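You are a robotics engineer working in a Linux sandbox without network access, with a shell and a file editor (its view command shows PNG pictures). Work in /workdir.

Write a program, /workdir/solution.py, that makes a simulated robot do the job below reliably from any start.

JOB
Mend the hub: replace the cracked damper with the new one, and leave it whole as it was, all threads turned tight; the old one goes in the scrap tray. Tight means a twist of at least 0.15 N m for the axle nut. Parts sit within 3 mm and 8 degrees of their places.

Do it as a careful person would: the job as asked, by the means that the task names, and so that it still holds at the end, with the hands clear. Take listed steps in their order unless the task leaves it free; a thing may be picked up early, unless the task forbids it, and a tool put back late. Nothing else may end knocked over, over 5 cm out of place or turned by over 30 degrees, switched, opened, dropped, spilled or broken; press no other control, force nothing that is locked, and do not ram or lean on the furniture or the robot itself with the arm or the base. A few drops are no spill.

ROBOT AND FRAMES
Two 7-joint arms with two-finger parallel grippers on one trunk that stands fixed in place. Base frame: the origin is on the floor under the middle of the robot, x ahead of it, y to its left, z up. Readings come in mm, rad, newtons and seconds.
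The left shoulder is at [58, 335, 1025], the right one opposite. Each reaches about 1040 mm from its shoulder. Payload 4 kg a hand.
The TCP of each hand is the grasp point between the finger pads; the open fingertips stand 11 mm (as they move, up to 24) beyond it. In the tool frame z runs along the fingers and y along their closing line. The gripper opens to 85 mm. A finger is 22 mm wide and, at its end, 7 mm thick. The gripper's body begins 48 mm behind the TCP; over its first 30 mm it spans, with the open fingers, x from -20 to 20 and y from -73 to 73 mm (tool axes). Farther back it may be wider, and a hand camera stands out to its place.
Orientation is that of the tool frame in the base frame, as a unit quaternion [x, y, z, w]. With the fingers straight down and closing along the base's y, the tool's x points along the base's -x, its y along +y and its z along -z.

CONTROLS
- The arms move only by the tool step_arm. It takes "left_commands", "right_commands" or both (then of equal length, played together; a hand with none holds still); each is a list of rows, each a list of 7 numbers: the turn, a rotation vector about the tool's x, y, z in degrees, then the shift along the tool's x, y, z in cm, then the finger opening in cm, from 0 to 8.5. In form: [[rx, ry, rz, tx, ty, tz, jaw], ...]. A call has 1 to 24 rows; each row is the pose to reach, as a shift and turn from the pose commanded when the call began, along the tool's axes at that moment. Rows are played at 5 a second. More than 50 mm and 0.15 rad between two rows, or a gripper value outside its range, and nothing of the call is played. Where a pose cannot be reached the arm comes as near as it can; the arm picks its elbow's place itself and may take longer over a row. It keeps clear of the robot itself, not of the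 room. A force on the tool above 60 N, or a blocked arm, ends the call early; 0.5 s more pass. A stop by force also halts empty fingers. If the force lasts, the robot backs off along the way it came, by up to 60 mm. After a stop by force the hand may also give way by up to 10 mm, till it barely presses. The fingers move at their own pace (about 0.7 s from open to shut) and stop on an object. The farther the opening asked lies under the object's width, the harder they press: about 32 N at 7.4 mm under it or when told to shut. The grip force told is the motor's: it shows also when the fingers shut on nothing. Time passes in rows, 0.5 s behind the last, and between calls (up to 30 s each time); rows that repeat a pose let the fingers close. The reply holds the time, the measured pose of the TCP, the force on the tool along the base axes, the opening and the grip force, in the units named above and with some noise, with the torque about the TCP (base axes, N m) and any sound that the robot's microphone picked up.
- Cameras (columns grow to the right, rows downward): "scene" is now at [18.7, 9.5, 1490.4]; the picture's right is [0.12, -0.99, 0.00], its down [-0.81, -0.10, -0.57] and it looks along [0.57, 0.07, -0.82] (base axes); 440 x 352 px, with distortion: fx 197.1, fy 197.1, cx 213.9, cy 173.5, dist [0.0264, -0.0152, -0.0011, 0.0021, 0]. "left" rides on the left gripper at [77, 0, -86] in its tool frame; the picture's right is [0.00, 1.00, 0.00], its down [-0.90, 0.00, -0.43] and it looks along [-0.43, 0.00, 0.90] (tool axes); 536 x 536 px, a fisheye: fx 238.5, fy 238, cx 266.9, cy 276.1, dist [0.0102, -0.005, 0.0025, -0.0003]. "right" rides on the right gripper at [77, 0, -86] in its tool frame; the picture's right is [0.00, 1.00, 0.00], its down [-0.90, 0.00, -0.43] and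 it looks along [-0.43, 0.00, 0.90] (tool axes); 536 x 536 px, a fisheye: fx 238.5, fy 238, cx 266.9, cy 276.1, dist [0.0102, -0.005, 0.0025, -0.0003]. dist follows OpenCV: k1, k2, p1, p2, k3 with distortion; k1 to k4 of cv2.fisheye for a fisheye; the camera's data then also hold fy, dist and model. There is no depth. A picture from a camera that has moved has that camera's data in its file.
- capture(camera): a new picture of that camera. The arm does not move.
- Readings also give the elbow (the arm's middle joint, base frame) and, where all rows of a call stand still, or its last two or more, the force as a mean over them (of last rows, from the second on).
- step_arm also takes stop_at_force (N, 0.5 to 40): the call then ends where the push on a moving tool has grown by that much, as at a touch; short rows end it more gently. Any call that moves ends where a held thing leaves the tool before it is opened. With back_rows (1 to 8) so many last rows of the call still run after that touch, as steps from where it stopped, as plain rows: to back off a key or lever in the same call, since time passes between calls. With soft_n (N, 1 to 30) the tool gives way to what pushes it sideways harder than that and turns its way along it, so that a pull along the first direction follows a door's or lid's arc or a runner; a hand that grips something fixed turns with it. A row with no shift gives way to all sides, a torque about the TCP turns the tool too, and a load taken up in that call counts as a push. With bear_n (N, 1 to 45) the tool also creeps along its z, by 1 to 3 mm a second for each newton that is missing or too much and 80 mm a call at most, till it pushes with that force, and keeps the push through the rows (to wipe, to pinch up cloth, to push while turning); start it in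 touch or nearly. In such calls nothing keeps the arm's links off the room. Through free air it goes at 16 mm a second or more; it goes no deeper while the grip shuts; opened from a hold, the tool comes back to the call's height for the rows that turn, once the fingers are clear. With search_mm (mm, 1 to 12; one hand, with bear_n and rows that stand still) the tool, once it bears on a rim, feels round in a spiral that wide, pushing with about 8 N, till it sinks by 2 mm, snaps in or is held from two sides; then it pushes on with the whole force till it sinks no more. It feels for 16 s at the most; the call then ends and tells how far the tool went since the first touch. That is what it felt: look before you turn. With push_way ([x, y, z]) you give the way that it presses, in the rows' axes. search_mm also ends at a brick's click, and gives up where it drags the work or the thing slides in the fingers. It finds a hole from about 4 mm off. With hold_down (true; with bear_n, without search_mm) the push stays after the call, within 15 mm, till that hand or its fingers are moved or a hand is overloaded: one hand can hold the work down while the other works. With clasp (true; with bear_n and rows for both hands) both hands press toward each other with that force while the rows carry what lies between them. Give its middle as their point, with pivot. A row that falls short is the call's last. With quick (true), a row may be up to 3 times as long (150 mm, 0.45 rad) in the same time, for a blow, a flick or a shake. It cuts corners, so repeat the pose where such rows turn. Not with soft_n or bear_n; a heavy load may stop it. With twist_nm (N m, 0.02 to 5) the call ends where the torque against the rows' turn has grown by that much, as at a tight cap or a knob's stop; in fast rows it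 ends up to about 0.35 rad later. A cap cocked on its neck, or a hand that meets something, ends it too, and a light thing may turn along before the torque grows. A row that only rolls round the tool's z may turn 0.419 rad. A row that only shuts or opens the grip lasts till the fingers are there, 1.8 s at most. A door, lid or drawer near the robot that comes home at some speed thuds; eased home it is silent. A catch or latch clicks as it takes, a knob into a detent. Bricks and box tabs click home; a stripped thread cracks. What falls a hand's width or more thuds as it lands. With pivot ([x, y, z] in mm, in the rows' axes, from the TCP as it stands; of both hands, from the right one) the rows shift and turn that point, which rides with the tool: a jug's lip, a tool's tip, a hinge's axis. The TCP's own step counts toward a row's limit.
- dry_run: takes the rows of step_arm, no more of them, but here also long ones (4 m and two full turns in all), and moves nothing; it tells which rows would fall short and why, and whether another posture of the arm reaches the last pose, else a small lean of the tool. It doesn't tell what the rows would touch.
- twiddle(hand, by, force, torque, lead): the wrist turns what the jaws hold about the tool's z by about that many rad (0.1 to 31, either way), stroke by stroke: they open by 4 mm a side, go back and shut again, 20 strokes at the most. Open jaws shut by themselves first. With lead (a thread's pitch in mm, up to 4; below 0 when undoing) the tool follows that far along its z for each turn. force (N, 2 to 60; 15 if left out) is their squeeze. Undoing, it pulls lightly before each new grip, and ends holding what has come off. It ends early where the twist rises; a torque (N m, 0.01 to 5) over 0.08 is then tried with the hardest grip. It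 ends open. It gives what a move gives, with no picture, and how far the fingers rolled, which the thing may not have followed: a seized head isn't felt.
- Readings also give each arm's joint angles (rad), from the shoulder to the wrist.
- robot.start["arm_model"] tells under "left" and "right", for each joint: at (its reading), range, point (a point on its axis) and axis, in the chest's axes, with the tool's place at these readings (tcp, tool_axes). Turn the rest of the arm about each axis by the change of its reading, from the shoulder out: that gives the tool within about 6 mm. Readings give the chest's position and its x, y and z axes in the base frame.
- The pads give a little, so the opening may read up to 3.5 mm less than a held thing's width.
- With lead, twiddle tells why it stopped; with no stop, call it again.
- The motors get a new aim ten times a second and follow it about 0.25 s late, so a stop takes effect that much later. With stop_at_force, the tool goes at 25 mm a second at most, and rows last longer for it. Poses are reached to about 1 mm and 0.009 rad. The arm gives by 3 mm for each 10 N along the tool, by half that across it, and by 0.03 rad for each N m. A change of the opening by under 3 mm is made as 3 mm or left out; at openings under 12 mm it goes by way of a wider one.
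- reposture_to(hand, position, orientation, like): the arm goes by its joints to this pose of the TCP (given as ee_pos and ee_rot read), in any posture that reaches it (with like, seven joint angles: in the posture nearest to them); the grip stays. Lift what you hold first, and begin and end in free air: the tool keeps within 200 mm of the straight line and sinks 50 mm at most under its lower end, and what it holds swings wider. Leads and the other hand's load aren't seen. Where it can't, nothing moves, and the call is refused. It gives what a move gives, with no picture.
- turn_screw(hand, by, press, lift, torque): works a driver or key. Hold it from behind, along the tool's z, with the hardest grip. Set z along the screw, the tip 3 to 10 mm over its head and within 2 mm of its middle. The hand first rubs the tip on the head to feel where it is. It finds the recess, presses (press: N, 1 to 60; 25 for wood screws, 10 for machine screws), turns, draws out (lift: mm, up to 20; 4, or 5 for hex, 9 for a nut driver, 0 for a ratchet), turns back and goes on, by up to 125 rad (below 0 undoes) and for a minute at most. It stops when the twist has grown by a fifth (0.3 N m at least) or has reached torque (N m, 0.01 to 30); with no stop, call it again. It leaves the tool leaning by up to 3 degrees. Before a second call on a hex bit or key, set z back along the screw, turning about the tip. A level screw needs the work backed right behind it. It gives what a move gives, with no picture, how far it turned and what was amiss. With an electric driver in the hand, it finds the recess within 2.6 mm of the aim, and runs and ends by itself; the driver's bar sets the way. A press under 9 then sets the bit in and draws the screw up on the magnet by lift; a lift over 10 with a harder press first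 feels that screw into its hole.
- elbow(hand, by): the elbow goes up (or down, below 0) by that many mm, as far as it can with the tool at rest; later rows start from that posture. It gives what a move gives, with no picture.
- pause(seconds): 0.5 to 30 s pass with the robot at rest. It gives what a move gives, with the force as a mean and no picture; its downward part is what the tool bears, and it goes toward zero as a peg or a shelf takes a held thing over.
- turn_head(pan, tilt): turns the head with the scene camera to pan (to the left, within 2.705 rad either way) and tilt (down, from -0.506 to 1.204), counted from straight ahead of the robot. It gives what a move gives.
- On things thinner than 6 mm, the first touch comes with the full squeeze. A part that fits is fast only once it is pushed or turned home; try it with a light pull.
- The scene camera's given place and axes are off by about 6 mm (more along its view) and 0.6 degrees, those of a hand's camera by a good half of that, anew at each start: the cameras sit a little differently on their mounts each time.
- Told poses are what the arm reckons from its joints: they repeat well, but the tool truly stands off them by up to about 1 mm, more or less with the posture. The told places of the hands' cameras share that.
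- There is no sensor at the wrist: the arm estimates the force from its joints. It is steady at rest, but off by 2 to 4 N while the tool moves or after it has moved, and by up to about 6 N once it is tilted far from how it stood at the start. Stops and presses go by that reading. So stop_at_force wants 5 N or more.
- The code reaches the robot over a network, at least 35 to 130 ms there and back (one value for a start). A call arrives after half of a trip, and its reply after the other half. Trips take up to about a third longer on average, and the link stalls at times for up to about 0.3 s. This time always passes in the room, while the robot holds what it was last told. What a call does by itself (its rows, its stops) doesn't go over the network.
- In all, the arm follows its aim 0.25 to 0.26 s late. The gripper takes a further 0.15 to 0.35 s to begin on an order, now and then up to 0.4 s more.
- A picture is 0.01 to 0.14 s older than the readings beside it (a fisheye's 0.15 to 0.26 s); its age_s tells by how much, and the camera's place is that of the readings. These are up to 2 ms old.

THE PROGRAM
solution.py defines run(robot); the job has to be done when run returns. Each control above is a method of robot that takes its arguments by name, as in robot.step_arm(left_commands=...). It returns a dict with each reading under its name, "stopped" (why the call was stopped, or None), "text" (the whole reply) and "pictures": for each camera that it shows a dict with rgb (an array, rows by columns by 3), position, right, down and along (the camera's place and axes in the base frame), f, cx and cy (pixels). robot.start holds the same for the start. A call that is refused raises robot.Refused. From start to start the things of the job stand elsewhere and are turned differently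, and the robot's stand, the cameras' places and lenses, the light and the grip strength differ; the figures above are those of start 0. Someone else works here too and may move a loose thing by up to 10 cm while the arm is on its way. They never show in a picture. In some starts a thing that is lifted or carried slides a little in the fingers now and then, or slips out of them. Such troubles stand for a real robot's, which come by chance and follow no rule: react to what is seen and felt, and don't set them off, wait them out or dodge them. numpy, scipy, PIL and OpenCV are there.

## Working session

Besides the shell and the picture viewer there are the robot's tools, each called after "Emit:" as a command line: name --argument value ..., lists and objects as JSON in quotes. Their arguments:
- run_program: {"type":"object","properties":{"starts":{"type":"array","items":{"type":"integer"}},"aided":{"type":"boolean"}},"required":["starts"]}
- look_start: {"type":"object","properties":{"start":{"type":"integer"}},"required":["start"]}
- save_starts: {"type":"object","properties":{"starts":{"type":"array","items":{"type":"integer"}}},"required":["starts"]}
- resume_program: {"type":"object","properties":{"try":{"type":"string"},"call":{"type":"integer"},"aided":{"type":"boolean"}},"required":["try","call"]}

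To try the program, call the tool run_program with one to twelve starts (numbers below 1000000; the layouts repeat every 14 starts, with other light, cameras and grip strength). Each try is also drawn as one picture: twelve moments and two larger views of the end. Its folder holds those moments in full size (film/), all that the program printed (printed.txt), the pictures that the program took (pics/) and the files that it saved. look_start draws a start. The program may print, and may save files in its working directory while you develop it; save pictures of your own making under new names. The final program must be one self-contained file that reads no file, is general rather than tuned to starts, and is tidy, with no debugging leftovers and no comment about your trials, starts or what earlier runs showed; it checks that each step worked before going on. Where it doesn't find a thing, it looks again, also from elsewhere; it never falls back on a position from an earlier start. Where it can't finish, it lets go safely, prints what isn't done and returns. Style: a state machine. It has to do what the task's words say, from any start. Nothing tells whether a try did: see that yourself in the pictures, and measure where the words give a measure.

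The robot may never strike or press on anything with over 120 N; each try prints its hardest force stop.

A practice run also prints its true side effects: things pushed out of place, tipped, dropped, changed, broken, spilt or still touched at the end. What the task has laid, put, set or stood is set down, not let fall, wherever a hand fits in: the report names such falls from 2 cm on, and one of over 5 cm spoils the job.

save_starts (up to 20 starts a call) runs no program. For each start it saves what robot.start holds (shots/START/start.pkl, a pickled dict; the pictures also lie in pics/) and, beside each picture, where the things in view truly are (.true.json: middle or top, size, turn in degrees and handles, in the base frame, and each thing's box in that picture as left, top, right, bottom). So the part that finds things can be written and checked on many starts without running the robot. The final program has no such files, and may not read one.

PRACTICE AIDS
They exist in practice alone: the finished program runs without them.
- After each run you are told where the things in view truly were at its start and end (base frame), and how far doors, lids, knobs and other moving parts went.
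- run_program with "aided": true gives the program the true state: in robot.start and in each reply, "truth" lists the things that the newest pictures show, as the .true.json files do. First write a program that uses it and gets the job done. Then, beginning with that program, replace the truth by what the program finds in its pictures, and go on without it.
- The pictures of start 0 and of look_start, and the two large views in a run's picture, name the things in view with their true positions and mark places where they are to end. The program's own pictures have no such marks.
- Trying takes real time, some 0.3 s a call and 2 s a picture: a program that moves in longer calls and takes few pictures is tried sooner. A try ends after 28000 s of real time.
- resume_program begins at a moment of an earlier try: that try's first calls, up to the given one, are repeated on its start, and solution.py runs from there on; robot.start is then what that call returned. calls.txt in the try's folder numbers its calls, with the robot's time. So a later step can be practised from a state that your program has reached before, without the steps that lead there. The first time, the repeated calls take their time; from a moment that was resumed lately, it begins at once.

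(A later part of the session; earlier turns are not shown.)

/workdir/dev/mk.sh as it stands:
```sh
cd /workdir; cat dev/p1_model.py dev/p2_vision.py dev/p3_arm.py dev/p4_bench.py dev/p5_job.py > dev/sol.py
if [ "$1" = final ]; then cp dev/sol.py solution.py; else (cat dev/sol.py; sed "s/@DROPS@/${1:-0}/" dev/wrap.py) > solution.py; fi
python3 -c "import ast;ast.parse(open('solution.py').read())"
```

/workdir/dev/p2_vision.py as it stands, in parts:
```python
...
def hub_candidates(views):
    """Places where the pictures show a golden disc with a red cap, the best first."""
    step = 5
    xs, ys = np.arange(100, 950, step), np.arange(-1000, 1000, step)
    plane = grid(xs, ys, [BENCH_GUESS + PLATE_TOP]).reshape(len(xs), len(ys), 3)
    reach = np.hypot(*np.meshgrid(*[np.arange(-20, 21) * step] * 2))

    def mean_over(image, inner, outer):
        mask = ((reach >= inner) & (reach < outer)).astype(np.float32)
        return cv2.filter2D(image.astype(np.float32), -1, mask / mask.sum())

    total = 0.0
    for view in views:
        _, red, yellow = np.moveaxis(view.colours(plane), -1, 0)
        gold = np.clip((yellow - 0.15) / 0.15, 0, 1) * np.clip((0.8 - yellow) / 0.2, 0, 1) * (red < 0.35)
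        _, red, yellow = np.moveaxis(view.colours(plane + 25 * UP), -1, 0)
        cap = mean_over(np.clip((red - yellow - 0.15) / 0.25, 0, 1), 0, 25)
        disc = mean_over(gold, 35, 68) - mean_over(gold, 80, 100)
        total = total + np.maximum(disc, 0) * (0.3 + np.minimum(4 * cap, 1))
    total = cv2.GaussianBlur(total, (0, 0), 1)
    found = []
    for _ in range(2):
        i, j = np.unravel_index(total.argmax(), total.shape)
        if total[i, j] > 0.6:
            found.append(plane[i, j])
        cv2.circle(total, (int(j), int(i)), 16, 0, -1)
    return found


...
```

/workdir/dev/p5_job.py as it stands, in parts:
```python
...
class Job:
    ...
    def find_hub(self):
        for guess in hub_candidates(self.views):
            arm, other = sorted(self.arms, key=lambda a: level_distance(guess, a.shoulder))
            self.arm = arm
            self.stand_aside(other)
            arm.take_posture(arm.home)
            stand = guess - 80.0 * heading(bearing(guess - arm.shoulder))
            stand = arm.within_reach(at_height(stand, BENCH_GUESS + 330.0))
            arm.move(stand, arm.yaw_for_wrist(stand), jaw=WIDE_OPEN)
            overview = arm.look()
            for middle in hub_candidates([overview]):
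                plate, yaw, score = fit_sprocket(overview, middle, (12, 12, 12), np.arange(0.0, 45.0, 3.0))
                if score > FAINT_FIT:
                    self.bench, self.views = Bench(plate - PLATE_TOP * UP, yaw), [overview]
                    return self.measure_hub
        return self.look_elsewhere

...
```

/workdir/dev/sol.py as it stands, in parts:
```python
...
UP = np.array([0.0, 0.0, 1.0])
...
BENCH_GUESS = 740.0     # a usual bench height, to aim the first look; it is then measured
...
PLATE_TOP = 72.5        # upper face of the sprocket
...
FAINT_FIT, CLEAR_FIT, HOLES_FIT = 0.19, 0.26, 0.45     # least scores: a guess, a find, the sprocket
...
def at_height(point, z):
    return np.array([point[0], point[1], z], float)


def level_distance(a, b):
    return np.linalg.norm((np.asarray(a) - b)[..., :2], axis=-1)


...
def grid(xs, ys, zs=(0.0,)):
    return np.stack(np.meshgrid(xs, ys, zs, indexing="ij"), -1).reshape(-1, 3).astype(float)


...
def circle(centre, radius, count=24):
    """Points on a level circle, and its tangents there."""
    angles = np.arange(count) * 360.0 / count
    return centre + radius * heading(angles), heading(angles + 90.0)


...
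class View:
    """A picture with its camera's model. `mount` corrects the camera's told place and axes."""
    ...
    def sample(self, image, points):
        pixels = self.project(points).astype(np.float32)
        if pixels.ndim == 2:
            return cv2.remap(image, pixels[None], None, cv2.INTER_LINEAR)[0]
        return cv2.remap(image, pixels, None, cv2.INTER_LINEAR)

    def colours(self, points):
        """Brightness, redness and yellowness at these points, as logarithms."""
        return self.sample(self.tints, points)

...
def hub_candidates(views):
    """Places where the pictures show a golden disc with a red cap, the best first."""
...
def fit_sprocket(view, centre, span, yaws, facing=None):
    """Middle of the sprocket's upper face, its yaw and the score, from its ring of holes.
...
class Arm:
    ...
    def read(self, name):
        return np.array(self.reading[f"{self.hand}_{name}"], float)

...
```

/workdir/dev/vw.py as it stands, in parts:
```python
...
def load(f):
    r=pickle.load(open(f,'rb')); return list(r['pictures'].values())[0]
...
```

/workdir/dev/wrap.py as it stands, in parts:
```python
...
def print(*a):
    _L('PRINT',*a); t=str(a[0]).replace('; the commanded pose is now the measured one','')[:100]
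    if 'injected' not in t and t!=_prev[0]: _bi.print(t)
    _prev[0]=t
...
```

View /workdir/runs/024_start138/film.png

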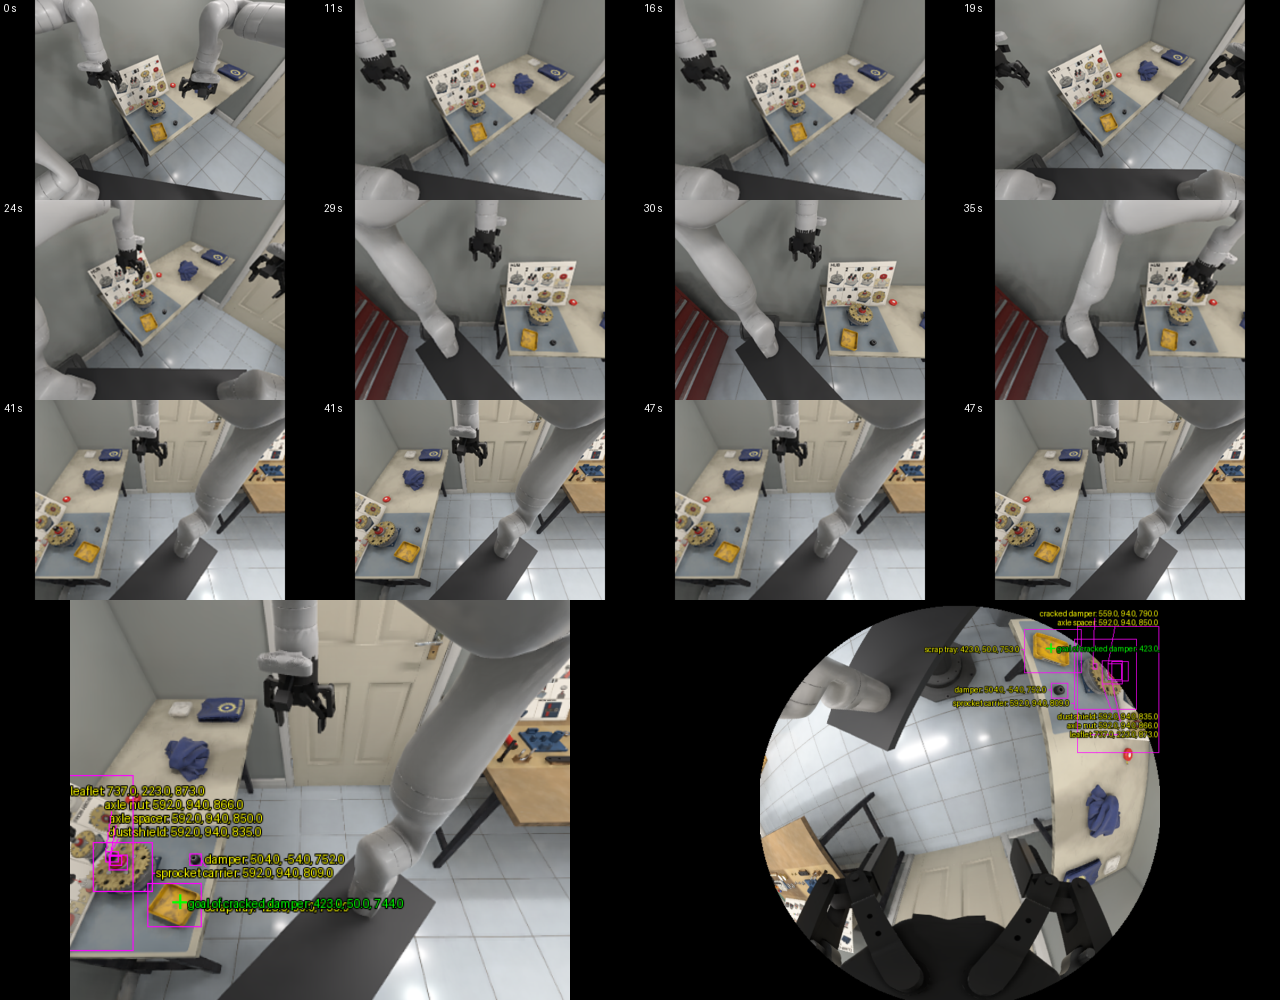

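Emit:
save_starts --starts '[138]'

```text
shots/138: start.pkl, pics/000_scene.true.json, pics/000_right.true.json, pics/000_left.true.json
```

View /workdir/runs/024_start138/pics/005_left.png

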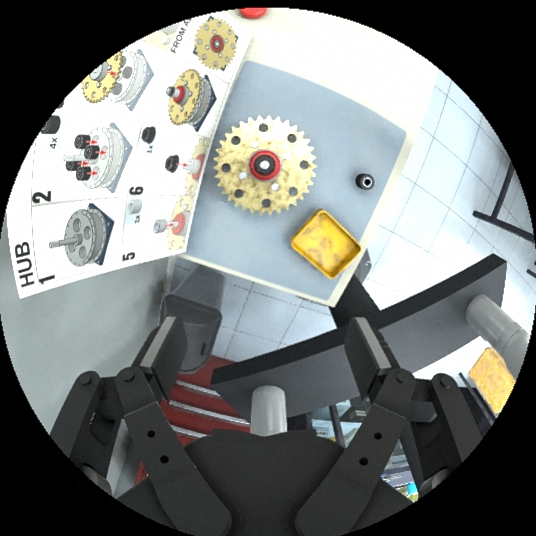

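```bash
cd /workdir; cat dev/ld.py; cat runs/024_start138/pics/005_left.json | head -c 900; echo; ls runs | tail -60 | tr '\n' ' '; ls shots | tr '\n' ' '
```

```text
import sys,glob,pickle,re,time; sys.path.insert(0,'/workdir/dev')
from sol import *
import vw,dr
PARTS={p.name:p for p in (NUT,SPACER,SHIELD,CARRIER,OLD,NEW)}
def fmt(x): return f"<{np.round(x.centre,1)} to {x.toward:.0f} tilt {x.tilt:.0f} s {x.score:.2f}>"
def cap(run,start,n):
    r=pickle.load(open(f'/workdir/runs/{run}_start{start}/c{n:03d}.pkl','rb'))
    v=View(list(r['pictures'].values())[0],r['mount']); b=None
    if r['bench']:
        b=Bench(0,0); vars(b).update(r['bench']); b.fitted={PARTS[n] for n in b.fitted}
        b.loose={PARTS[n]:Pose(PARTS[n],*q) for n,q in b.loose.items()}
    return v,b,r
def caps(run,start): return sorted(int(f[-7:-4]) for f in glob.glob(f'/workdir/runs/{run}_start{start}/c[0-9]*.pkl'))
def tr(r,part):
    n=part.name.replace('new ','')
    return [(np.array(t['centre']),t['yaw'],t['tilt']) for t in r.get('truth',[]) if t['name']==n and 'centre' in t]
{"position": [586.7, 95.8, 1156.8], "right": [-0.4174, -0.9087, 0.0059], "down": [-0.819, 0.379, 0.4308], "along": [-0.3938, 0.175, -0.9024], "f": 238.5, "cx": 266.9, "cy": 276.1, "fy": 238.0, "dist": [0.0102, -0.005, 0.0025, -0.0003], "model": "fisheye", "age_s": 0.221}
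020_start0 020_start1 020_start10 020_start11 020_start2 020_start3 020_start4 020_start5 020_start6 020_start7 020_start8 020_start9 021_start0 021_start1 021_start10 021_start11 021_start2 021_start3 021_start4 021_start5 021_start6 021_start7 021_start8 021_start9 022_start112 022_start113 022_start114 022_start115 022_start116 022_start117 022_start118 022_start119 022_start120 022_start121 022_start122 022_start123 023_start124 023_start125 023_start126 023_start127 023_start128 023_start129 023_start130 023_start131 023_start132 023_start133 023_start134 023_start135 024_start136 024_start137 024_start138 024_start139 024_start140 024_start141 024_start142 024_start143 024_start144 024_start145 024_start146 024_start147 0 1 10 11 12 13 138 14 15 16 17 18 19 2 20 21 22 23 24 25 26 27 28 29 3 30 31 32 33 4 5 6 7 8 9 
```

```bash
cd /workdir; cat > dev/ov.py <<'E'
import sys,glob,json,re; sys.path.insert(0,'/workdir/dev')
from sol import *
from PIL import Image
def pic(f):
    d=json.load(open(f[:-4]+'.json')); d['rgb']=np.array(Image.open(f).convert('RGB')); return d
def first_overview(run):
    fs=sorted(f for f in glob.glob(run+'/pics/*.png') if '/000_' not in f)
    return fs[0] if fs else None
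E
cat > /tmp/a.py <<'E'
import sys; sys.path.insert(0,'/workdir/dev')
from ov import *
import sol
rows=[]
for run in sorted(glob.glob('/workdir/runs/02[2-4]_start*')):
    f=first_overview(run); p=pic(f); v=View(p)
    s0=[View(pic(g)) for g in glob.glob(run+'/pics/000_*.png')]
    c0=hub_candidates(s0); c=hub_candidates([v])
    g=c[0] if c else c0[0]
    plate,yaw,score=fit_sprocket(v,g,(12,12,12) if c else (24,24,12),np.arange(0,45,3.))
    ring=circle(plate,43,40)[0]
    col=np.median(v.colours(ring),0); rgb=np.median(v.sample(p['rgb'],ring),0)
    cap=np.median(v.colours(circle(plate+25*UP,17,30)[0]),0)
    print(run[-12:],f[-13:],len(c0),len(c),np.round(plate),f'{score:.2f}','gold',np.round(col,2),rgb,'cap',np.round(cap,2))
E
timeout 550 python3 /tmp/a.py
```

```text
022_start112 005_right.png 1 1 [624. -13. 806.] 0.74 gold [5.28 0.11 0.41] [215.  189.5 122.5] cap [4.23 0.97 0.14]
022_start113 /005_left.png 1 1 [666.  26. 806.] 0.74 gold [5.21 0.06 0.33] [187.5 175.  124. ] cap [4.09 0.84 0.04]
022_start114 /005_left.png 1 1 [662.  95. 818.] 0.66 gold [5.   0.1  0.37] [156.5 140.   94. ] cap [4.   0.88 0.07]
022_start115 /005_left.png 1 1 [666. 166. 817.] 0.74 gold [5.3  0.14 0.4 ] [223.5 192.  125. ] cap [4.29 0.95 0.12]
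022_start116 005_right.png 1 1 [592. -50. 807.] 0.71 gold [5.13 0.11 0.38] [182.5 162.  108.5] cap [4.14 0.94 0.09]
022_start117 005_right.png 1 1 [624. -81. 802.] 0.70 gold [5.06 0.13 0.36] [174.  150.5 103.5] cap [4.09 0.95 0.07]
022_start118 005_right.png 1 1 [663. -46. 806.] 0.70 gold [5.15 0.06 0.35] [175.  165.  113.5] cap [4.12 0.86 0.06]
022_start119 005_right.png 1 1 [701. -80. 817.] 0.66 gold [5.08 0.1  0.4 ] [171.  152.5  98.5] cap [4.13 0.91 0.12]
022_start120 005_right.png 2 1 [592. -46. 812.] 0.69 gold [5.26 0.11 0.37] [208.  185.5 125. ] cap [4.24 0.9  0.12]
022_start121 005_right.png 1 1 [622. -13. 801.] 0.70 gold [5.21 0.12 0.4 ] [197.  174.  112.5] cap [4.16 0.94 0.12]
022_start122 005_right.png 1 1 [632. -17. 806.] 0.69 gold [5.03 0.16 0.36] [172.5 145.5  98. ] cap [4.01 0.98 0.07]
022_start123 /005_left.png 1 1 [451. 586. 816.] 0.69 gold [5.07 0.07 0.29] [162.5 150.5 110.5] cap [ 4.03  0.86 -0.02]
023_start124 /005_left.png 1 1 [589.  92. 816.] 0.68 gold [4.96 0.16 0.4 ] [160. 135.  90.] cap [3.99 0.96 0.1 ]
023_start125 005_right.png 1 1 [559.  -7. 814.] 0.73 gold [5.29 0.06 0.35] [201.5 190.5 133. ] cap [4.31 0.91 0.07]
023_start126 005_right.png 1 1 [623. -13. 807.] 0.66 gold [5.03 0.12 0.38] [165.  144.5  94. ] cap [3.99 0.95 0.08]
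023_start127 /005_left.png 1 1 [661.  21. 809.] 0.68 gold [5.14 0.08 0.34] [179.5 163.5 113.5] cap [4.14 0.83 0.04]
023_start128 /005_left.png 1 1 [667.  97. 815.] 0.69 gold [5.09 0.11 0.36] [173.  154.5 104. ] cap [4.03 0.9  0.06]
023_start129 /005_left.png 1 1 [661. 164. 814.] 0.72 gold [5.38 0.08 0.34] [229.  209.5 145.5] cap [4.37 0.84 0.08]
023_start130 005_right.png 1 1 [594. -46. 810.] 0.73 gold [5.24 0.13 0.42] [208. 180. 114.] cap [4.19 0.92 0.15]
023_start131 005_right.png 1 1 [624. -82. 806.] 0.65 gold [5.08 0.17 0.43] [180.5 153.   95.5] cap [4.09 0.94 0.13]
023_start132 005_right.png 1 1 [662. -44. 809.] 0.71 gold [5.14 0.12 0.36] [184.5 162.  110. ] cap [4.11 0.95 0.08]
023_start133 005_right.png 1 1 [699. -75. 813.] 0.63 gold [4.93 0.08 0.33] [142.5 130.   93. ] cap [3.94 0.92 0.02]
023_start134 005_right.png 1 1 [597. -45. 803.] 0.63 gold [5.08 0.12 0.36] [172.  153.5 103.5] cap [4.11 0.86 0.07]
023_start135 005_right.png 1 1 [626. -14. 811.] 0.71 gold [5.23 0.06 0.31] [190.5 178.5 127. ] cap [4.23 0.86 0.02]
024_start136 005_right.png 2 1 [629.  -8. 819.] 0.65 gold [4.93 0.09 0.37] [144.5 130.   86. ] cap [3.83 0.99 0.09]
024_start137 /005_left.png 1 1 [455. 586. 805.] 0.69 gold [5.02 0.1  0.3 ] [160.5 143.  105. ] cap [4.   0.93 0.01]
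024_start138 /005_left.png 1 0 [594.  94. 815.] 0.77 gold [5.56 0.01 0.29] [253. 251. 186.] cap [4.47 0.9  0.04]
024_start139 005_right.png 1 1 [558. -17. 802.] 0.74 gold [5.33 0.13 0.35] [229.  199.  133.5] cap [4.3  0.98 0.09]
024_start140 005_right.png 1 1 [628. -10. 805.] 0.64 gold [5.11 0.13 0.39] [180. 158. 103.] cap [4.13 0.92 0.1 ]
024_start141 /005_left.png 1 1 [668.  19. 815.] 0.71 gold [5.15 0.11 0.36] [185.5 165.  111. ] cap [4.02 0.9  0.07]
024_start142 /005_left.png 1 1 [661.  95. 811.] 0.72 gold [5.1  0.12 0.37] [175.  155.5 103.5] cap [4.   0.99 0.07]
024_start143 /005_left.png 1 1 [663. 167. 813.] 0.73 gold [5.37 0.1  0.35] [231.5 207.  142.5] cap [4.29 0.84 0.08]
024_start144 005_right.png 2 1 [591. -46. 816.] 0.64 gold [5.02 0.18 0.41] [172.  143.   91.5] cap [4.04 0.97 0.12]
024_start145 005_right.png 1 1 [625. -83. 808.] 0.72 gold [5.27 0.15 0.4 ] [223.  186.5 122.5] cap [4.29 1.01 0.13]
024_start146 005_right.png 1 1 [658. -41. 811.] 0.72 gold [5.14 0.09 0.37] [182.5 162.5 110. ] cap [4.15 0.89 0.07]
024_start147 005_right.png 1 1 [699. -82. 809.] 0.72 gold [5.33 0.06 0.36] [213.  198.5 136. ] cap [4.32 0.88 0.06]
```

Emit:
save_starts --starts '[200,201,202,203,204,205,206,207,208,209,210,211,212,213,214,215,216,217,218,219]'

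```text
shots/200: start.pkl, pics/000_scene.true.json, pics/000_right.true.json, pics/000_left.true.json
shots/201: start.pkl, pics/000_scene.true.json, pics/000_right.true.json, pics/000_left.true.json
shots/202: start.pkl, pics/000_scene.true.json, pics/000_right.true.json, pics/000_left.true.json
shots/203: start.pkl, pics/000_scene.true.json, pics/000_right.true.json, pics/000_left.true.json
shots/204: start.pkl, pics/000_scene.true.json, pics/000_right.true.json, pics/000_left.true.json
shots/205: start.pkl, pics/000_scene.true.json, pics/000_right.true.json, pics/000_left.true.json
shots/206: start.pkl, pics/000_scene.true.json, pics/000_right.true.json, pics/000_left.true.json
shots/207: start.pkl, pics/000_scene.true.json, pics/000_right.true.json, pics/000_left.true.json
shots/208: start.pkl, pics/000_scene.true.json, pics/000_right.true.json, pics/000_left.true.json
shots/209: start.pkl, pics/000_scene.true.json, pics/000_right.true.json, pics/000_left.true.json
shots/210: start.pkl, pics/000_scene.true.json, pics/000_right.true.json, pics/000_left.true.json
shots/211: start.pkl, pics/000_scene.true.json, pics/000_right.true.json, pics/000_left.true.json
shots/212: start.pkl, pics/000_scene.true.json, pics/000_right.true.json, pics/000_left.true.json
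shots/213: start.pkl, pics/000_scene.true.json, pics/000_right.true.json, pics/000_left.true.json
shots/214: start.pkl, pics/000_scene.true.json, pics/000_right.true.json, pics/000_left.true.json
shots/215: start.pkl, pics/000_scene.true.json, pics/000_right.true.json, pics/000_left.true.json
shots/216: start.pkl, pics/000_scene.true.json, pics/000_right.true.json, pics/000_left.true.json
shots/217: start.pkl, pics/000_scene.true.json, pics/000_right.true.json, pics/000_left.true.json
shots/218: start.pkl, pics/000_scene.true.json, pics/000_right.true.json, pics/000_left.true.json
shots/219: start.pkl, pics/000_scene.true.json, pics/000_right.true.json, pics/000_left.true.json
```

Emit:
save_starts --starts '[220,221,222,223,224,225,226,227,228,229,230,231,232,233,234,235,236,237,238,239]'

```text
shots/220: start.pkl, pics/000_scene.true.json, pics/000_right.true.json, pics/000_left.true.json
shots/221: start.pkl, pics/000_scene.true.json, pics/000_right.true.json, pics/000_left.true.json
shots/222: start.pkl, pics/000_scene.true.json, pics/000_right.true.json, pics/000_left.true.json
shots/223: start.pkl, pics/000_scene.true.json, pics/000_right.true.json, pics/000_left.true.json
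shots/224: start.pkl, pics/000_scene.true.json, pics/000_right.true.json, pics/000_left.true.json
shots/225: start.pkl, pics/000_scene.true.json, pics/000_right.true.json, pics/000_left.true.json
shots/226: start.pkl, pics/000_scene.true.json, pics/000_right.true.json, pics/000_left.true.json
shots/227: start.pkl, pics/000_scene.true.json, pics/000_right.true.json, pics/000_left.true.json
shots/228: start.pkl, pics/000_scene.true.json, pics/000_right.true.json, pics/000_left.true.json
shots/229: start.pkl, pics/000_scene.true.json, pics/000_right.true.json, pics/000_left.true.json
shots/230: start.pkl, pics/000_scene.true.json, pics/000_right.true.json, pics/000_left.true.json
shots/231: start.pkl, pics/000_scene.true.json, pics/000_right.true.json, pics/000_left.true.json
shots/232: start.pkl, pics/000_scene.true.json, pics/000_right.true.json, pics/000_left.true.json
shots/233: start.pkl, pics/000_scene.true.json, pics/000_right.true.json, pics/000_left.true.json
shots/234: start.pkl, pics/000_scene.true.json, pics/000_right.true.json, pics/000_left.true.json
shots/235: start.pkl, pics/000_scene.true.json, pics/000_right.true.json, pics/000_left.true.json
shots/236: start.pkl, pics/000_scene.true.json, pics/000_right.true.json, pics/000_left.true.json
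shots/237: start.pkl, pics/000_scene.true.json, pics/000_right.true.json, pics/000_left.true.json
shots/238: start.pkl, pics/000_scene.true.json, pics/000_right.true.json, pics/000_left.true.json
shots/239: start.pkl, pics/000_scene.true.json, pics/000_right.true.json, pics/000_left.true.json
```

Emit:
save_starts --starts '[240,241,242,243,244,245,246,247,248,249,250,251,252,253,254,255,256,257,258,259]'

```text
shots/240: start.pkl, pics/000_scene.true.json, pics/000_right.true.json, pics/000_left.true.json
shots/241: start.pkl, pics/000_scene.true.json, pics/000_right.true.json, pics/000_left.true.json
shots/242: start.pkl, pics/000_scene.true.json, pics/000_right.true.json, pics/000_left.true.json
shots/243: start.pkl, pics/000_scene.true.json, pics/000_right.true.json, pics/000_left.true.json
shots/244: start.pkl, pics/000_scene.true.json, pics/000_right.true.json, pics/000_left.true.json
shots/245: start.pkl, pics/000_scene.true.json, pics/000_right.true.json, pics/000_left.true.json
shots/246: start.pkl, pics/000_scene.true.json, pics/000_right.true.json, pics/000_left.true.json
shots/247: start.pkl, pics/000_scene.true.json, pics/000_right.true.json, pics/000_left.true.json
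shots/248: start.pkl, pics/000_scene.true.json, pics/000_right.true.json, pics/000_left.true.json
shots/249: start.pkl, pics/000_scene.true.json, pics/000_right.true.json, pics/000_left.true.json
shots/250: start.pkl, pics/000_scene.true.json, pics/000_right.true.json, pics/000_left.true.json
shots/251: start.pkl, pics/000_scene.true.json, pics/000_right.true.json, pics/000_left.true.json
shots/252: start.pkl, pics/000_scene.true.json, pics/000_right.true.json, pics/000_left.true.json
shots/253: start.pkl, pics/000_scene.true.json, pics/000_right.true.json, pics/000_left.true.json
shots/254: start.pkl, pics/000_scene.true.json, pics/000_right.true.json, pics/000_left.true.json
shots/255: start.pkl, pics/000_scene.true.json, pics/000_right.true.json, pics/000_left.true.json
shots/256: start.pkl, pics/000_scene.true.json, pics/000_right.true.json, pics/000_left.true.json
shots/257: start.pkl, pics/000_scene.true.json, pics/000_right.true.json, pics/000_left.true.json
shots/258: start.pkl, pics/000_scene.true.json, pics/000_right.true.json, pics/000_left.true.json
shots/259: start.pkl, pics/000_scene.true.json, pics/000_right.true.json, pics/000_left.true.json
```

Emit:
save_starts --starts '[260,261,262,263,264,265,266,267,268,269,270,271,272,273,274,275,276,277,278,279]'

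```text
shots/260: start.pkl, pics/000_scene.true.json, pics/000_right.true.json, pics/000_left.true.json
shots/261: start.pkl, pics/000_scene.true.json, pics/000_right.true.json, pics/000_left.true.json
shots/262: start.pkl, pics/000_scene.true.json, pics/000_right.true.json, pics/000_left.true.json
shots/263: start.pkl, pics/000_scene.true.json, pics/000_right.true.json, pics/000_left.true.json
shots/264: start.pkl, pics/000_scene.true.json, pics/000_right.true.json, pics/000_left.true.json
shots/265: start.pkl, pics/000_scene.true.json, pics/000_right.true.json, pics/000_left.true.json
shots/266: start.pkl, pics/000_scene.true.json, pics/000_right.true.json, pics/000_left.true.json
shots/267: start.pkl, pics/000_scene.true.json, pics/000_right.true.json, pics/000_left.true.json
shots/268: start.pkl, pics/000_scene.true.json, pics/000_right.true.json, pics/000_left.true.json
shots/269: start.pkl, pics/000_scene.true.json, pics/000_right.true.json, pics/000_left.true.json
shots/270: start.pkl, pics/000_scene.true.json, pics/000_right.true.json, pics/000_left.true.json
shots/271: start.pkl, pics/000_scene.true.json, pics/000_right.true.json, pics/000_left.true.json
shots/272: start.pkl, pics/000_scene.true.json, pics/000_right.true.json, pics/000_left.true.json
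shots/273: start.pkl, pics/000_scene.true.json, pics/000_right.true.json, pics/000_left.true.json
shots/274: start.pkl, pics/000_scene.true.json, pics/000_right.true.json, pics/000_left.true.json
shots/275: start.pkl, pics/000_scene.true.json, pics/000_right.true.json, pics/000_left.true.json
shots/276: start.pkl, pics/000_scene.true.json, pics/000_right.true.json, pics/000_left.true.json
shots/277: start.pkl, pics/000_scene.true.json, pics/000_right.true.json, pics/000_left.true.json
shots/278: start.pkl, pics/000_scene.true.json, pics/000_right.true.json, pics/000_left.true.json
shots/279: start.pkl, pics/000_scene.true.json, pics/000_right.true.json, pics/000_left.true.json
```

Emit:
save_starts --starts '[280,281,282,283,284,285,286,287,288,289,290,291,292,293,294,295,296,297,298,299]'

```text
shots/280: start.pkl, pics/000_scene.true.json, pics/000_right.true.json, pics/000_left.true.json
shots/281: start.pkl, pics/000_scene.true.json, pics/000_right.true.json, pics/000_left.true.json
shots/282: start.pkl, pics/000_scene.true.json, pics/000_right.true.json, pics/000_left.true.json
shots/283: start.pkl, pics/000_scene.true.json, pics/000_right.true.json, pics/000_left.true.json
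shots/284: start.pkl, pics/000_scene.true.json, pics/000_right.true.json, pics/000_left.true.json
shots/285: start.pkl, pics/000_scene.true.json, pics/000_right.true.json, pics/000_left.true.json
shots/286: start.pkl, pics/000_scene.true.json, pics/000_right.true.json, pics/000_left.true.json
shots/287: start.pkl, pics/000_scene.true.json, pics/000_right.true.json, pics/000_left.true.json
shots/288: start.pkl, pics/000_scene.true.json, pics/000_right.true.json, pics/000_left.true.json
shots/289: start.pkl, pics/000_scene.true.json, pics/000_right.true.json, pics/000_left.true.json
shots/290: start.pkl, pics/000_scene.true.json, pics/000_right.true.json, pics/000_left.true.json
shots/291: start.pkl, pics/000_scene.true.json, pics/000_right.true.json, pics/000_left.true.json
shots/292: start.pkl, pics/000_scene.true.json, pics/000_right.true.json, pics/000_left.true.json
shots/293: start.pkl, pics/000_scene.true.json, pics/000_right.true.json, pics/000_left.true.json
shots/294: start.pkl, pics/000_scene.true.json, pics/000_right.true.json, pics/000_left.true.json
shots/295: start.pkl, pics/000_scene.true.json, pics/000_right.true.json, pics/000_left.true.json
shots/296: start.pkl, pics/000_scene.true.json, pics/000_right.true.json, pics/000_left.true.json
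shots/297: start.pkl, pics/000_scene.true.json, pics/000_right.true.json, pics/000_left.true.json
shots/298: start.pkl, pics/000_scene.true.json, pics/000_right.true.json, pics/000_left.true.json
shots/299: start.pkl, pics/000_scene.true.json, pics/000_right.true.json, pics/000_left.true.json
```

Emit:
save_starts --starts '[300,301,302,303,304,305,306,307,308,309,310,311,312,313,314,315,316,317,318,319]'

```text
shots/300: start.pkl, pics/000_scene.true.json, pics/000_right.true.json, pics/000_left.true.json
shots/301: start.pkl, pics/000_scene.true.json, pics/000_right.true.json, pics/000_left.true.json
shots/302: start.pkl, pics/000_scene.true.json, pics/000_right.true.json, pics/000_left.true.json
shots/303: start.pkl, pics/000_scene.true.json, pics/000_right.true.json, pics/000_left.true.json
shots/304: start.pkl, pics/000_scene.true.json, pics/000_right.true.json, pics/000_left.true.json
shots/305: start.pkl, pics/000_scene.true.json, pics/000_right.true.json, pics/000_left.true.json
shots/306: start.pkl, pics/000_scene.true.json, pics/000_right.true.json, pics/000_left.true.json
shots/307: start.pkl, pics/000_scene.true.json, pics/000_right.true.json, pics/000_left.true.json
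shots/308: start.pkl, pics/000_scene.true.json, pics/000_right.true.json, pics/000_left.true.json
shots/309: start.pkl, pics/000_scene.true.json, pics/000_right.true.json, pics/000_left.true.json
shots/310: start.pkl, pics/000_scene.true.json, pics/000_right.true.json, pics/000_left.true.json
shots/311: start.pkl, pics/000_scene.true.json, pics/000_right.true.json, pics/000_left.true.json
shots/312: start.pkl, pics/000_scene.true.json, pics/000_right.true.json, pics/000_left.true.json
shots/313: start.pkl, pics/000_scene.true.json, pics/000_right.true.json, pics/000_left.true.json
shots/314: start.pkl, pics/000_scene.true.json, pics/000_right.true.json, pics/000_left.true.json
shots/315: start.pkl, pics/000_scene.true.json, pics/000_right.true.json, pics/000_left.true.json
shots/316: start.pkl, pics/000_scene.true.json, pics/000_right.true.json, pics/000_left.true.json
shots/317: start.pkl, pics/000_scene.true.json, pics/000_right.true.json, pics/000_left.true.json
shots/318: start.pkl, pics/000_scene.true.json, pics/000_right.true.json, pics/000_left.true.json
shots/319: start.pkl, pics/000_scene.true.json, pics/000_right.true.json, pics/000_left.true.json
```

Emit:
save_starts --starts '[320,321,322,323,324,325,326,327,328,329,330,331,332,333,334,335,336,337,338,339]'

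```text
shots/320: start.pkl, pics/000_scene.true.json, pics/000_right.true.json, pics/000_left.true.json
shots/321: start.pkl, pics/000_scene.true.json, pics/000_right.true.json, pics/000_left.true.json
shots/322: start.pkl, pics/000_scene.true.json, pics/000_right.true.json, pics/000_left.true.json
shots/323: start.pkl, pics/000_scene.true.json, pics/000_right.true.json, pics/000_left.true.json
shots/324: start.pkl, pics/000_scene.true.json, pics/000_right.true.json, pics/000_left.true.json
shots/325: start.pkl, pics/000_scene.true.json, pics/000_right.true.json, pics/000_left.true.json
shots/326: start.pkl, pics/000_scene.true.json, pics/000_right.true.json, pics/000_left.true.json
shots/327: start.pkl, pics/000_scene.true.json, pics/000_right.true.json, pics/000_left.true.json
shots/328: start.pkl, pics/000_scene.true.json, pics/000_right.true.json, pics/000_left.true.json
shots/329: start.pkl, pics/000_scene.true.json, pics/000_right.true.json, pics/000_left.true.json
shots/330: start.pkl, pics/000_scene.true.json, pics/000_right.true.json, pics/000_left.true.json
shots/331: start.pkl, pics/000_scene.true.json, pics/000_right.true.json, pics/000_left.true.json
shots/332: start.pkl, pics/000_scene.true.json, pics/000_right.true.json, pics/000_left.true.json
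shots/333: start.pkl, pics/000_scene.true.json, pics/000_right.true.json, pics/000_left.true.json
shots/334: start.pkl, pics/000_scene.true.json, pics/000_right.true.json, pics/000_left.true.json
shots/335: start.pkl, pics/000_scene.true.json, pics/000_right.true.json, pics/000_left.true.json
shots/336: start.pkl, pics/000_scene.true.json, pics/000_right.true.json, pics/000_left.true.json
shots/337: start.pkl, pics/000_scene.true.json, pics/000_right.true.json, pics/000_left.true.json
shots/338: start.pkl, pics/000_scene.true.json, pics/000_right.true.json, pics/000_left.true.json
shots/339: start.pkl, pics/000_scene.true.json, pics/000_right.true.json, pics/000_left.true.json
```

```bash
cd /workdir; cat > /tmp/b.py <<'E'
import sys; sys.path.insert(0,'/workdir/dev')
from ov import *
def parts(view):
    step = 5
    xs, ys = np.arange(100, 950, step), np.arange(-1000, 1000, step)
    plane = grid(xs, ys, [BENCH_GUESS + PLATE_TOP]).reshape(len(xs), len(ys), 3)
    reach = np.hypot(*np.meshgrid(*[np.arange(-20, 21) * step] * 2))
    def mean_over(image, inner, outer):
        mask = ((reach >= inner) & (reach < outer)).astype(np.float32)
        return cv2.filter2D(image.astype(np.float32), -1, mask / mask.sum())
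    _, red, yellow = np.moveaxis(view.colours(plane), -1, 0)
    gold = np.clip((yellow - 0.15) / 0.15, 0, 1) * np.clip((0.8 - yellow) / 0.2, 0, 1) * (red < 0.35)
    _, red, yellow = np.moveaxis(view.colours(plane + 25 * UP), -1, 0)
    cap = mean_over(np.clip((red - yellow - 0.15) / 0.25, 0, 1), 0, 25)
    disc = mean_over(gold, 35, 68) - mean_over(gold, 80, 100)
    t=cv2.GaussianBlur(np.maximum(disc, 0) * (0.3 + np.minimum(4 * cap, 1)),(0,0),1)
    i,j=np.unravel_index(t.argmax(),t.shape)
    return plane[i,j],t[i,j],disc[i,j],cap[i,j]
out=[]
for run in sorted(glob.glob('/workdir/runs/02[2-4]_start*')):
    r=parts(View(pic(first_overview(run)))); out.append(f"{run[-3:]}:{r[1]:.2f}")
print(' '.join(out))
E
timeout 550 python3 /tmp/b.py; cat shots/138/pics/000_left.true.json | head -c 700
```

```text
112:1.00 113:0.87 114:1.06 115:1.03 116:1.02 117:0.95 118:0.98 119:1.06 120:0.82 121:0.98 122:1.00 123:0.81 124:1.10 125:0.99 126:0.98 127:0.95 128:1.02 129:0.77 130:1.02 131:1.07 132:0.99 133:0.92 134:1.01 135:0.83 136:1.05 137:0.84 138:0.58 139:0.86 140:1.01 141:0.97 142:1.02 143:0.79 144:1.10 145:1.02 146:1.02 147:0.89
{"time_s": 0.0, "things": [{"name": "damper", "centre": [504.0, -54.0, 752.0], "size": [28.0, 28.0, 24.0], "yaw": 29.0, "tilt": 0, "foot_top_z": [740.0, 764.0], "box": [94, 238, 110, 254]}, {"name": "sprocket carrier", "centre": [592.0, 94.0, 809.0], "size": [142.0, 142.0, 42.0], "yaw": -45.0, "tilt": 0, "foot_top_z": [788.0, 830.0], "box": [123, 261, 194, 329]}, {"name": "dust shield", "centre": [592.0, 94.0, 835.0], "size": [40.0, 40.0, 10.0], "yaw": -45.0, "tilt": 0, "foot_top_z": [830.0, 840.0], "box": [141, 294, 163, 316]}, {"name": "axle spacer", "centre": [592.0, 94.0, 850.0], "size": [23.0, 23.0, 19.0], "yaw": -45.0, "tilt": 0, "foot_top_z": [840.0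, 859.0], "box": [142, 301, 156, 314
```

```bash
cd /workdir; cat > /tmp/c.py <<'E'
import sys,pickle; sys.path.insert(0,'/workdir/dev')
from ov import *
def totals(views):
    step = 5
    xs, ys = np.arange(100, 950, step), np.arange(-1000, 1000, step)
    plane = grid(xs, ys, [BENCH_GUESS + PLATE_TOP]).reshape(len(xs), len(ys), 3)
    reach = np.hypot(*np.meshgrid(*[np.arange(-20, 21) * step] * 2))
    def mean_over(image, inner, outer):
        mask = ((reach >= inner) & (reach < outer)).astype(np.float32)
        return cv2.filter2D(image.astype(np.float32), -1, mask / mask.sum())
    T=0
    for view in views:
        _, red, yellow = np.moveaxis(view.colours(plane), -1, 0)
        gold = np.clip((yellow - 0.15) / 0.15, 0, 1) * np.clip((0.8 - yellow) / 0.2, 0, 1) * (red < 0.35)
        _, red, yellow = np.moveaxis(view.colours(plane + 25 * UP), -1, 0)
        cap = mean_over(np.clip((red - yellow - 0.15) / 0.25, 0, 1), 0, 25)
        disc = mean_over(gold, 35, 68) - mean_over(gold, 80, 100)
        T=T+np.maximum(disc, 0) * (0.3 + np.minimum(4 * cap, 1))
    t=cv2.GaussianBlur(T,(0,0),1); out=[]
    for _ in range(2):
        i,j=np.unravel_index(t.argmax(),t.shape); out.append((plane[i,j],t[i,j])); cv2.circle(t,(int(j),int(i)),16,0,-1)
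    return out
R={}
for d in sorted(glob.glob('/workdir/shots/*'),key=lambda s:int(s.split('/')[-1])):
    n=int(d.split('/')[-1]); st=pickle.load(open(d+'/start.pkl','rb'))
    hub=None
    for c in ('scene','left','right'):
        for t in json.load(open(f'{d}/pics/000_{c}.true.json'))['things']:
            if t['name']=='sprocket carrier': hub=np.array(t['centre'])
    vs={k:View(p) for k,p in st['pictures'].items()}
    (p1,s1),(p2,s2)=totals(vs.values())
    r=dict(hub=hub,err=float(level_distance(p1,hub)),s1=s1,s2=s2)
    for k,v in vs.items():
        rgb=v.picture['rgb'].astype(float); m=rgb.max(-1)>12
        r[k]=dict(mean=rgb[m].mean(0),clip=(rgb[m].max(-1)>=250).mean(),sharp=float(np.percentile(v.slope[m],95)),noise=float(np.median(np.abs(cv2.Laplacian(rgb[...,1],-1))[m])),gold=np.median(v.colours(circle(at_height(hub,812.5),43,40)[0]),0))
    R[n]=r
pickle.dump(R,open('/tmp/R.pkl','wb'))
print(len(R),'err max',max(r['err'] for r in R.values()))
print('low s1',[(n,round(r['s1'],2),round(r['s2'],2)) for n,r in sorted(R.items(),key=lambda a:a[1]['s1'])[:8]])
print('tight',[(n,round(r['s1'],2),round(r['s2'],2)) for n,r in sorted(R.items(),key=lambda a:a[1]['s1']-a[1]['s2'])[:8]])
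print(R[138])
E
timeout 570 python3 /tmp/c.py
```

```text
175 err max 18.788294228055936
low s1 [(323, np.float32(0.87), np.float32(0.43)), (1, np.float32(1.06), np.float32(0.43)), (315, np.float32(1.11), np.float32(0.2)), (21, np.float32(1.19), np.float32(0.29)), (24, np.float32(1.23), np.float32(0.48)), (275, np.float32(1.3), np.float32(0.23)), (217, np.float32(1.3), np.float32(0.31)), (276, np.float32(1.32), np.float32(0.55))]
tight [(323, np.float32(0.87), np.float32(0.43)), (1, np.float32(1.06), np.float32(0.43)), (24, np.float32(1.23), np.float32(0.48)), (276, np.float32(1.32), np.float32(0.55)), (294, np.float32(1.34), np.float32(0.51)), (21, np.float32(1.19), np.float32(0.29)), (315, np.float32(1.11), np.float32(0.2)), (220, np.float32(1.43), np.float32(0.48))]
{'hub': array([592.,  94., 809.]), 'err': 2.23606797749979, 's1': np.float32(2.342412), 's2': np.float32(0.21892923), 'scene': {'mean': array([138.57013119, 132.86039647, 125.68666878]), 'clip': np.float64(0.0016794021328407087), 'sharp': 16.178661346435547, 'noise': 5.0, 'gold': array([4.952755  , 0.14993277, 0.36337203], dtype=float32)}, 'right': {'mean': array([131.28070991, 130.00680785, 124.20300739]), 'clip': np.float64(0.023143193023704666), 'sharp': 20.36811637878418, 'noise': 2.0, 'gold': array([4.9330807 , 0.11515442, 0.36799854], dtype=float32)}, 'left': {'mean': array([149.70627992, 156.8288481 , 156.3412674 ]), 'clip': np.float64(0.1987264503096043), 'sharp': 28.71763038635254, 'noise': 3.0, 'gold': array([5.5641975e+00, 4.3804497e-03, 1.9495448e-01], dtype=float32)}}
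```

```bash
cd /workdir; cat > /tmp/d.py <<'E'
import pickle,numpy as np
R=pickle.load(open('/tmp/R.pkl','rb'))
F={}
for n,r in R.items():
    h='left' if r['hub'][1]>0 else 'right'
    m=np.log(r[h]['mean']); F[n]=(h,np.array([m[1],m[0]-m[1],m[1]-m[2],np.log(r[h]['sharp'])-m[1],r[h]['noise'],r[h]['clip']]),r[h]['gold'])
med={k:np.median([F[n][1] for n in F if n%14==k],0) for k in range(14)}
D={n:F[n][1]-med[n%14] for n in F}
for i,name in enumerate(['bright','red','yellow','sharp','noise','clip']):
    o=sorted(D,key=lambda n:D[n][i])
    print(name,'lo',[(n,round(float(D[n][i]),3)) for n in o[:5]],'\n   hi',[(n,round(float(D[n][i]),3)) for n in o[-6:]])
o=sorted(F,key=lambda n:F[n][1][5]); print('abs clip',[(n,n%14,round(float(F[n][1][5]),2)) for n in o[-8:]])
o=sorted(F,key=lambda n:F[n][1][0]); print('abs dark',[(n,n%14,round(float(F[n][1][0]),2)) for n in o[:8]])
print('138',D[138].round(3))
E
python3 /tmp/d.py
```

```text
bright lo [(254, -0.297), (323, -0.272), (308, -0.262), (335, -0.261), (0, -0.244)] 
   hi [(280, 0.205), (316, 0.219), (306, 0.233), (224, 0.253), (229, 0.263), (138, 0.303)]
red lo [(226, -0.083), (328, -0.081), (329, -0.074), (316, -0.074), (200, -0.072)] 
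   hi [(243, 0.065), (312, 0.07), (279, 0.075), (292, 0.077), (253, 0.104), (260, 0.14)]
yellow lo [(275, -0.086), (261, -0.082), (250, -0.079), (328, -0.077), (226, -0.069)] 
   hi [(7, 0.073), (280, 0.08), (279, 0.083), (312, 0.086), (260, 0.101), (301, 0.102)]
sharp lo [(321, -0.126), (309, -0.117), (305, -0.108), (2, -0.1), (235, -0.095)] 
   hi [(3, 0.097), (26, 0.103), (320, 0.106), (250, 0.113), (236, 0.14), (244, 0.17)]
noise lo [(14, -2.0), (19, -2.0), (292, -2.0), (303, -2.0), (308, -2.0)] 
   hi [(249, 3.0), (263, 3.0), (281, 3.0), (296, 3.0), (335, 3.0), (319, 4.0)]
clip lo [(254, -0.012), (226, -0.012), (268, -0.012), (16, -0.011), (282, -0.009)] 
   hi [(1, 0.102), (267, 0.112), (324, 0.125), (224, 0.129), (306, 0.132), (138, 0.198)]
abs clip [(260, 8, 0.08), (280, 0, 0.08), (1, 1, 0.11), (267, 1, 0.12), (306, 12, 0.13), (224, 0, 0.13), (324, 2, 0.14), (138, 12, 0.2)]
abs dark [(335, 13, 4.44), (254, 2, 4.45), (308, 0, 4.45), (323, 1, 4.46), (291, 11, 4.47), (0, 0, 4.47), (237, 13, 4.51), (251, 13, 4.51)]
138 [ 0.303 -0.04  -0.035 -0.013 -1.     0.198]
```

```bash
cd /workdir; python3 - <<'E'
import sys; sys.path.insert(0,'dev')
def sub(p,old,new):
    s=open(p).read(); assert s.count(old)==1,(p,old); open(p,'w').write(s.replace(old,new))
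sub('dev/p2_vision.py',"    total = cv2.GaussianBlur(total, (0, 0), 1)\n","    total = cv2.GaussianBlur(total / len(views), (0, 0), 1)\n")
sub('dev/p2_vision.py',"if total[i, j] > 0.6:","if total[i, j] > 0.2:")
sub('dev/p5_job.py',"for middle in hub_candidates([overview]):","for middle in [*hub_candidates([overview]), guess]:")
sub('dev/p5_job.py',"                if score > FAINT_FIT:\n                    self.bench","                if score > HOLES_FIT:\n                    self.bench")
E
sh dev/mk.sh; cat dev/wrap.py | head -120
```

```text
# ======== test wrapper
import pickle as _pk, time as _tm, builtins as _bi, traceback as _tb
DROPS=@DROPS@
_log=None
def _L(*a): _bi.print(*a,file=_log,flush=True)
_prev=[None]
def print(*a):
    _L('PRINT',*a); t=str(a[0]).replace('; the commanded pose is now the measured one','')[:100]
    if 'injected' not in t and t!=_prev[0]: _bi.print(t)
    _prev[0]=t
def _fmt(x):
    if isinstance(x,Pose): return f"<{x.part.name} {np.round(x.centre,1)} to {x.toward:.0f} tilt {x.tilt:.0f} s {x.score:.2f}>"
    if isinstance(x,Part): return x.name
    if isinstance(x,np.ndarray): return str(np.round(x,3 if x.size==6 else 1)) if x.size<7 else '[..]'
    if isinstance(x,float): return f'{x:.2f}'
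    if isinstance(x,(list,tuple)): return '('+', '.join(_fmt(y) for y in x[:5])+')'
    if isinstance(x,View): return 'V'
    return str(x)[:40]
class _Guard:
    def __init__(s,r,calls=1100,secs=1500):
        s._r=r; s._n=0; s._max=calls; s._t=_tm.time()+secs; s.start=r.start; s.Refused=r.Refused; s._last={}; s.job=None
        s.rng=np.random.default_rng(int(r.start['pictures']['scene']['rgb'].sum())+DROPS); s.drops=0; s.next=s.rng.integers(1,4); s.lifts=0
    def inject(s,kw):
        j=s.job; key=j.arm.hand+'_commands'
        if not DROPS or s.drops>=4 or not j.held or j.askew or key not in kw or len(kw)>1: return None
        if s.state not in ('park','fit','scrap') or s.lifts<s.next: return None
        rows=kw[key]; P=[j.arm.aim+j.arm.aim_axes@(10*np.array(r[3:6])) for r in rows]
        if np.linalg.norm((P[-1]-P[0])[:2])<40: return None
        d=level_distance(np.array(P),j.bench.origin)
        i=int(s.rng.integers(min(len(d),23))); rows=[list(r) for r in rows[:i+1]]; rows.append(rows[-1][:6]+[j.held.opening/10])
        s.drops+=1; s.next=s.lifts+s.rng.integers(2,4); _L('INJECT',j.held.name,np.round(d[i])); _bi.print('inject',j.held.name,round(d[i]),'h',round(P[i][2]-j.held.hang-j.bench.origin[2]))
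        return {key:rows}
    def __getattr__(s,k):
        f=getattr(s._r,k)
        def g(**kw):
            s._n+=1
            if s._n>s._max or _tm.time()>s._t: raise SystemExit('watchdog')
            inj=s.inject(kw) if k=='step_arm' else None
            r=f(**(inj or kw))
            if inj: r=dict(r,stopped='the held thing left the tool (injected)')
            if k=='capture':
                b=s.job.bench
                _pk.dump(dict(r,state=s._last,mount=s.job.arm.mount,bench=b and dict(vars(b),fitted=[p.name for p in b.fitted],loose={p.name:(q.centre,q.toward,q.tilt) for p,q in b.loose.items()}),lost=[p.name for p in s.job.lost],held=s.job.held and s.job.held.name),open(f'c{s._n:03d}.pkl','wb'))
                _L(s._n,'capture',[(t['name'],t['centre'],t['yaw'],t['tilt']) for t in r.get('truth',[]) if 'centre' in t and any(n in t['name'] for n in ('damper','axle','shield','carrier','tray'))])
            else:
                s._last={a:b for a,b in r.items() if a!='pictures'}
                h=kw.get('hand') or ('left' if 'left_commands' in kw else 'right')
                ex=[t[:110] for t in r['text'].split('\n') if not t.startswith(('left_','right_','clock','chest','head','left joints allow','right joints allow'))]
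                if h+'_ee_pos' in r: _L(s._n,k,h,r['clock'],r[h+'_ee_pos'],'F',r[h+'_force'],'Tz',r[h+'_wrist_torque'][2],'w',r[h+'_gripper_width'],r[h+'_grip_force'],'j',np.round(r[h+'_joint angles'][2:],2).tolist(),'el',r[h+'_elbow'][2],ex)
            return r
        return g
_run=run
def run(robot):
    global _log
    _log=open('log.txt','w'); g=_Guard(robot); t=_tm.time(); seq=[]
    def state(f,n):
        def w(self):
            g.job=self; g.state=n; _L('==',n,self.part.name if self.part else '',g._n)
            if n in('survey','rescue','drag'): seq.append(n)
            try: return f(self)
            except Trouble: raise
            except Exception: _L(_tb.format_exc()); _bi.print('BUG',_tb.format_exc()[-500:]); raise
        w.__name__=n; return w
    for n in 'find_hub look_elsewhere measure_hub survey find_cracked undo_nut take_off park fetch rescue drag stand_up scrap fit feel_seat tighten check recover leave'.split(): setattr(Job,n,state(getattr(Job,n),n))
    def trace(c,n,args=True):
        f=getattr(c,n) if c else globals()[n]
        def w(*a,**k):
            t0=_tm.process_time(); r=f(*a,**k)
            if n=='lift': g.lifts+=1
            _L('   .',n,_fmt(a[1:]) if args else '','->',_fmt(r),f'{_tm.process_time()-t0:.1f}s'); return r
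        setattr(c,n,w) if c else globals().__setitem__(n,w)
    for n in 'see_standing note awkward_grip parking_spot see_carrier_held set_down lift'.split(): trace(Job,n)
    for n in 'guesses find_tray tray_floor_shows'.split(): trace(Bench,n,False)
    for n in 'feel_down feel_for_hole wiggle twiddle'.split(): trace(Arm,n)
    trace(None,'calibrate',False)
    _pn=Bench.pose_near
    def pn(self,part,views,centre,span):
        r=_pn(self,part,views,centre,span)
        if span>7: _L('   . second look',_fmt(r))
        return r
    Bench.pose_near=pn
    try: _run(g)
    except Exception: _L(_tb.format_exc()); _bi.print(_tb.format_exc()[-700:])
    _bi.print('calls',g._n,'real',round(_tm.time()-t),'surveys',seq.count('survey'),'rescues',seq.count('rescue'),'drags',seq.count('drag'))
```

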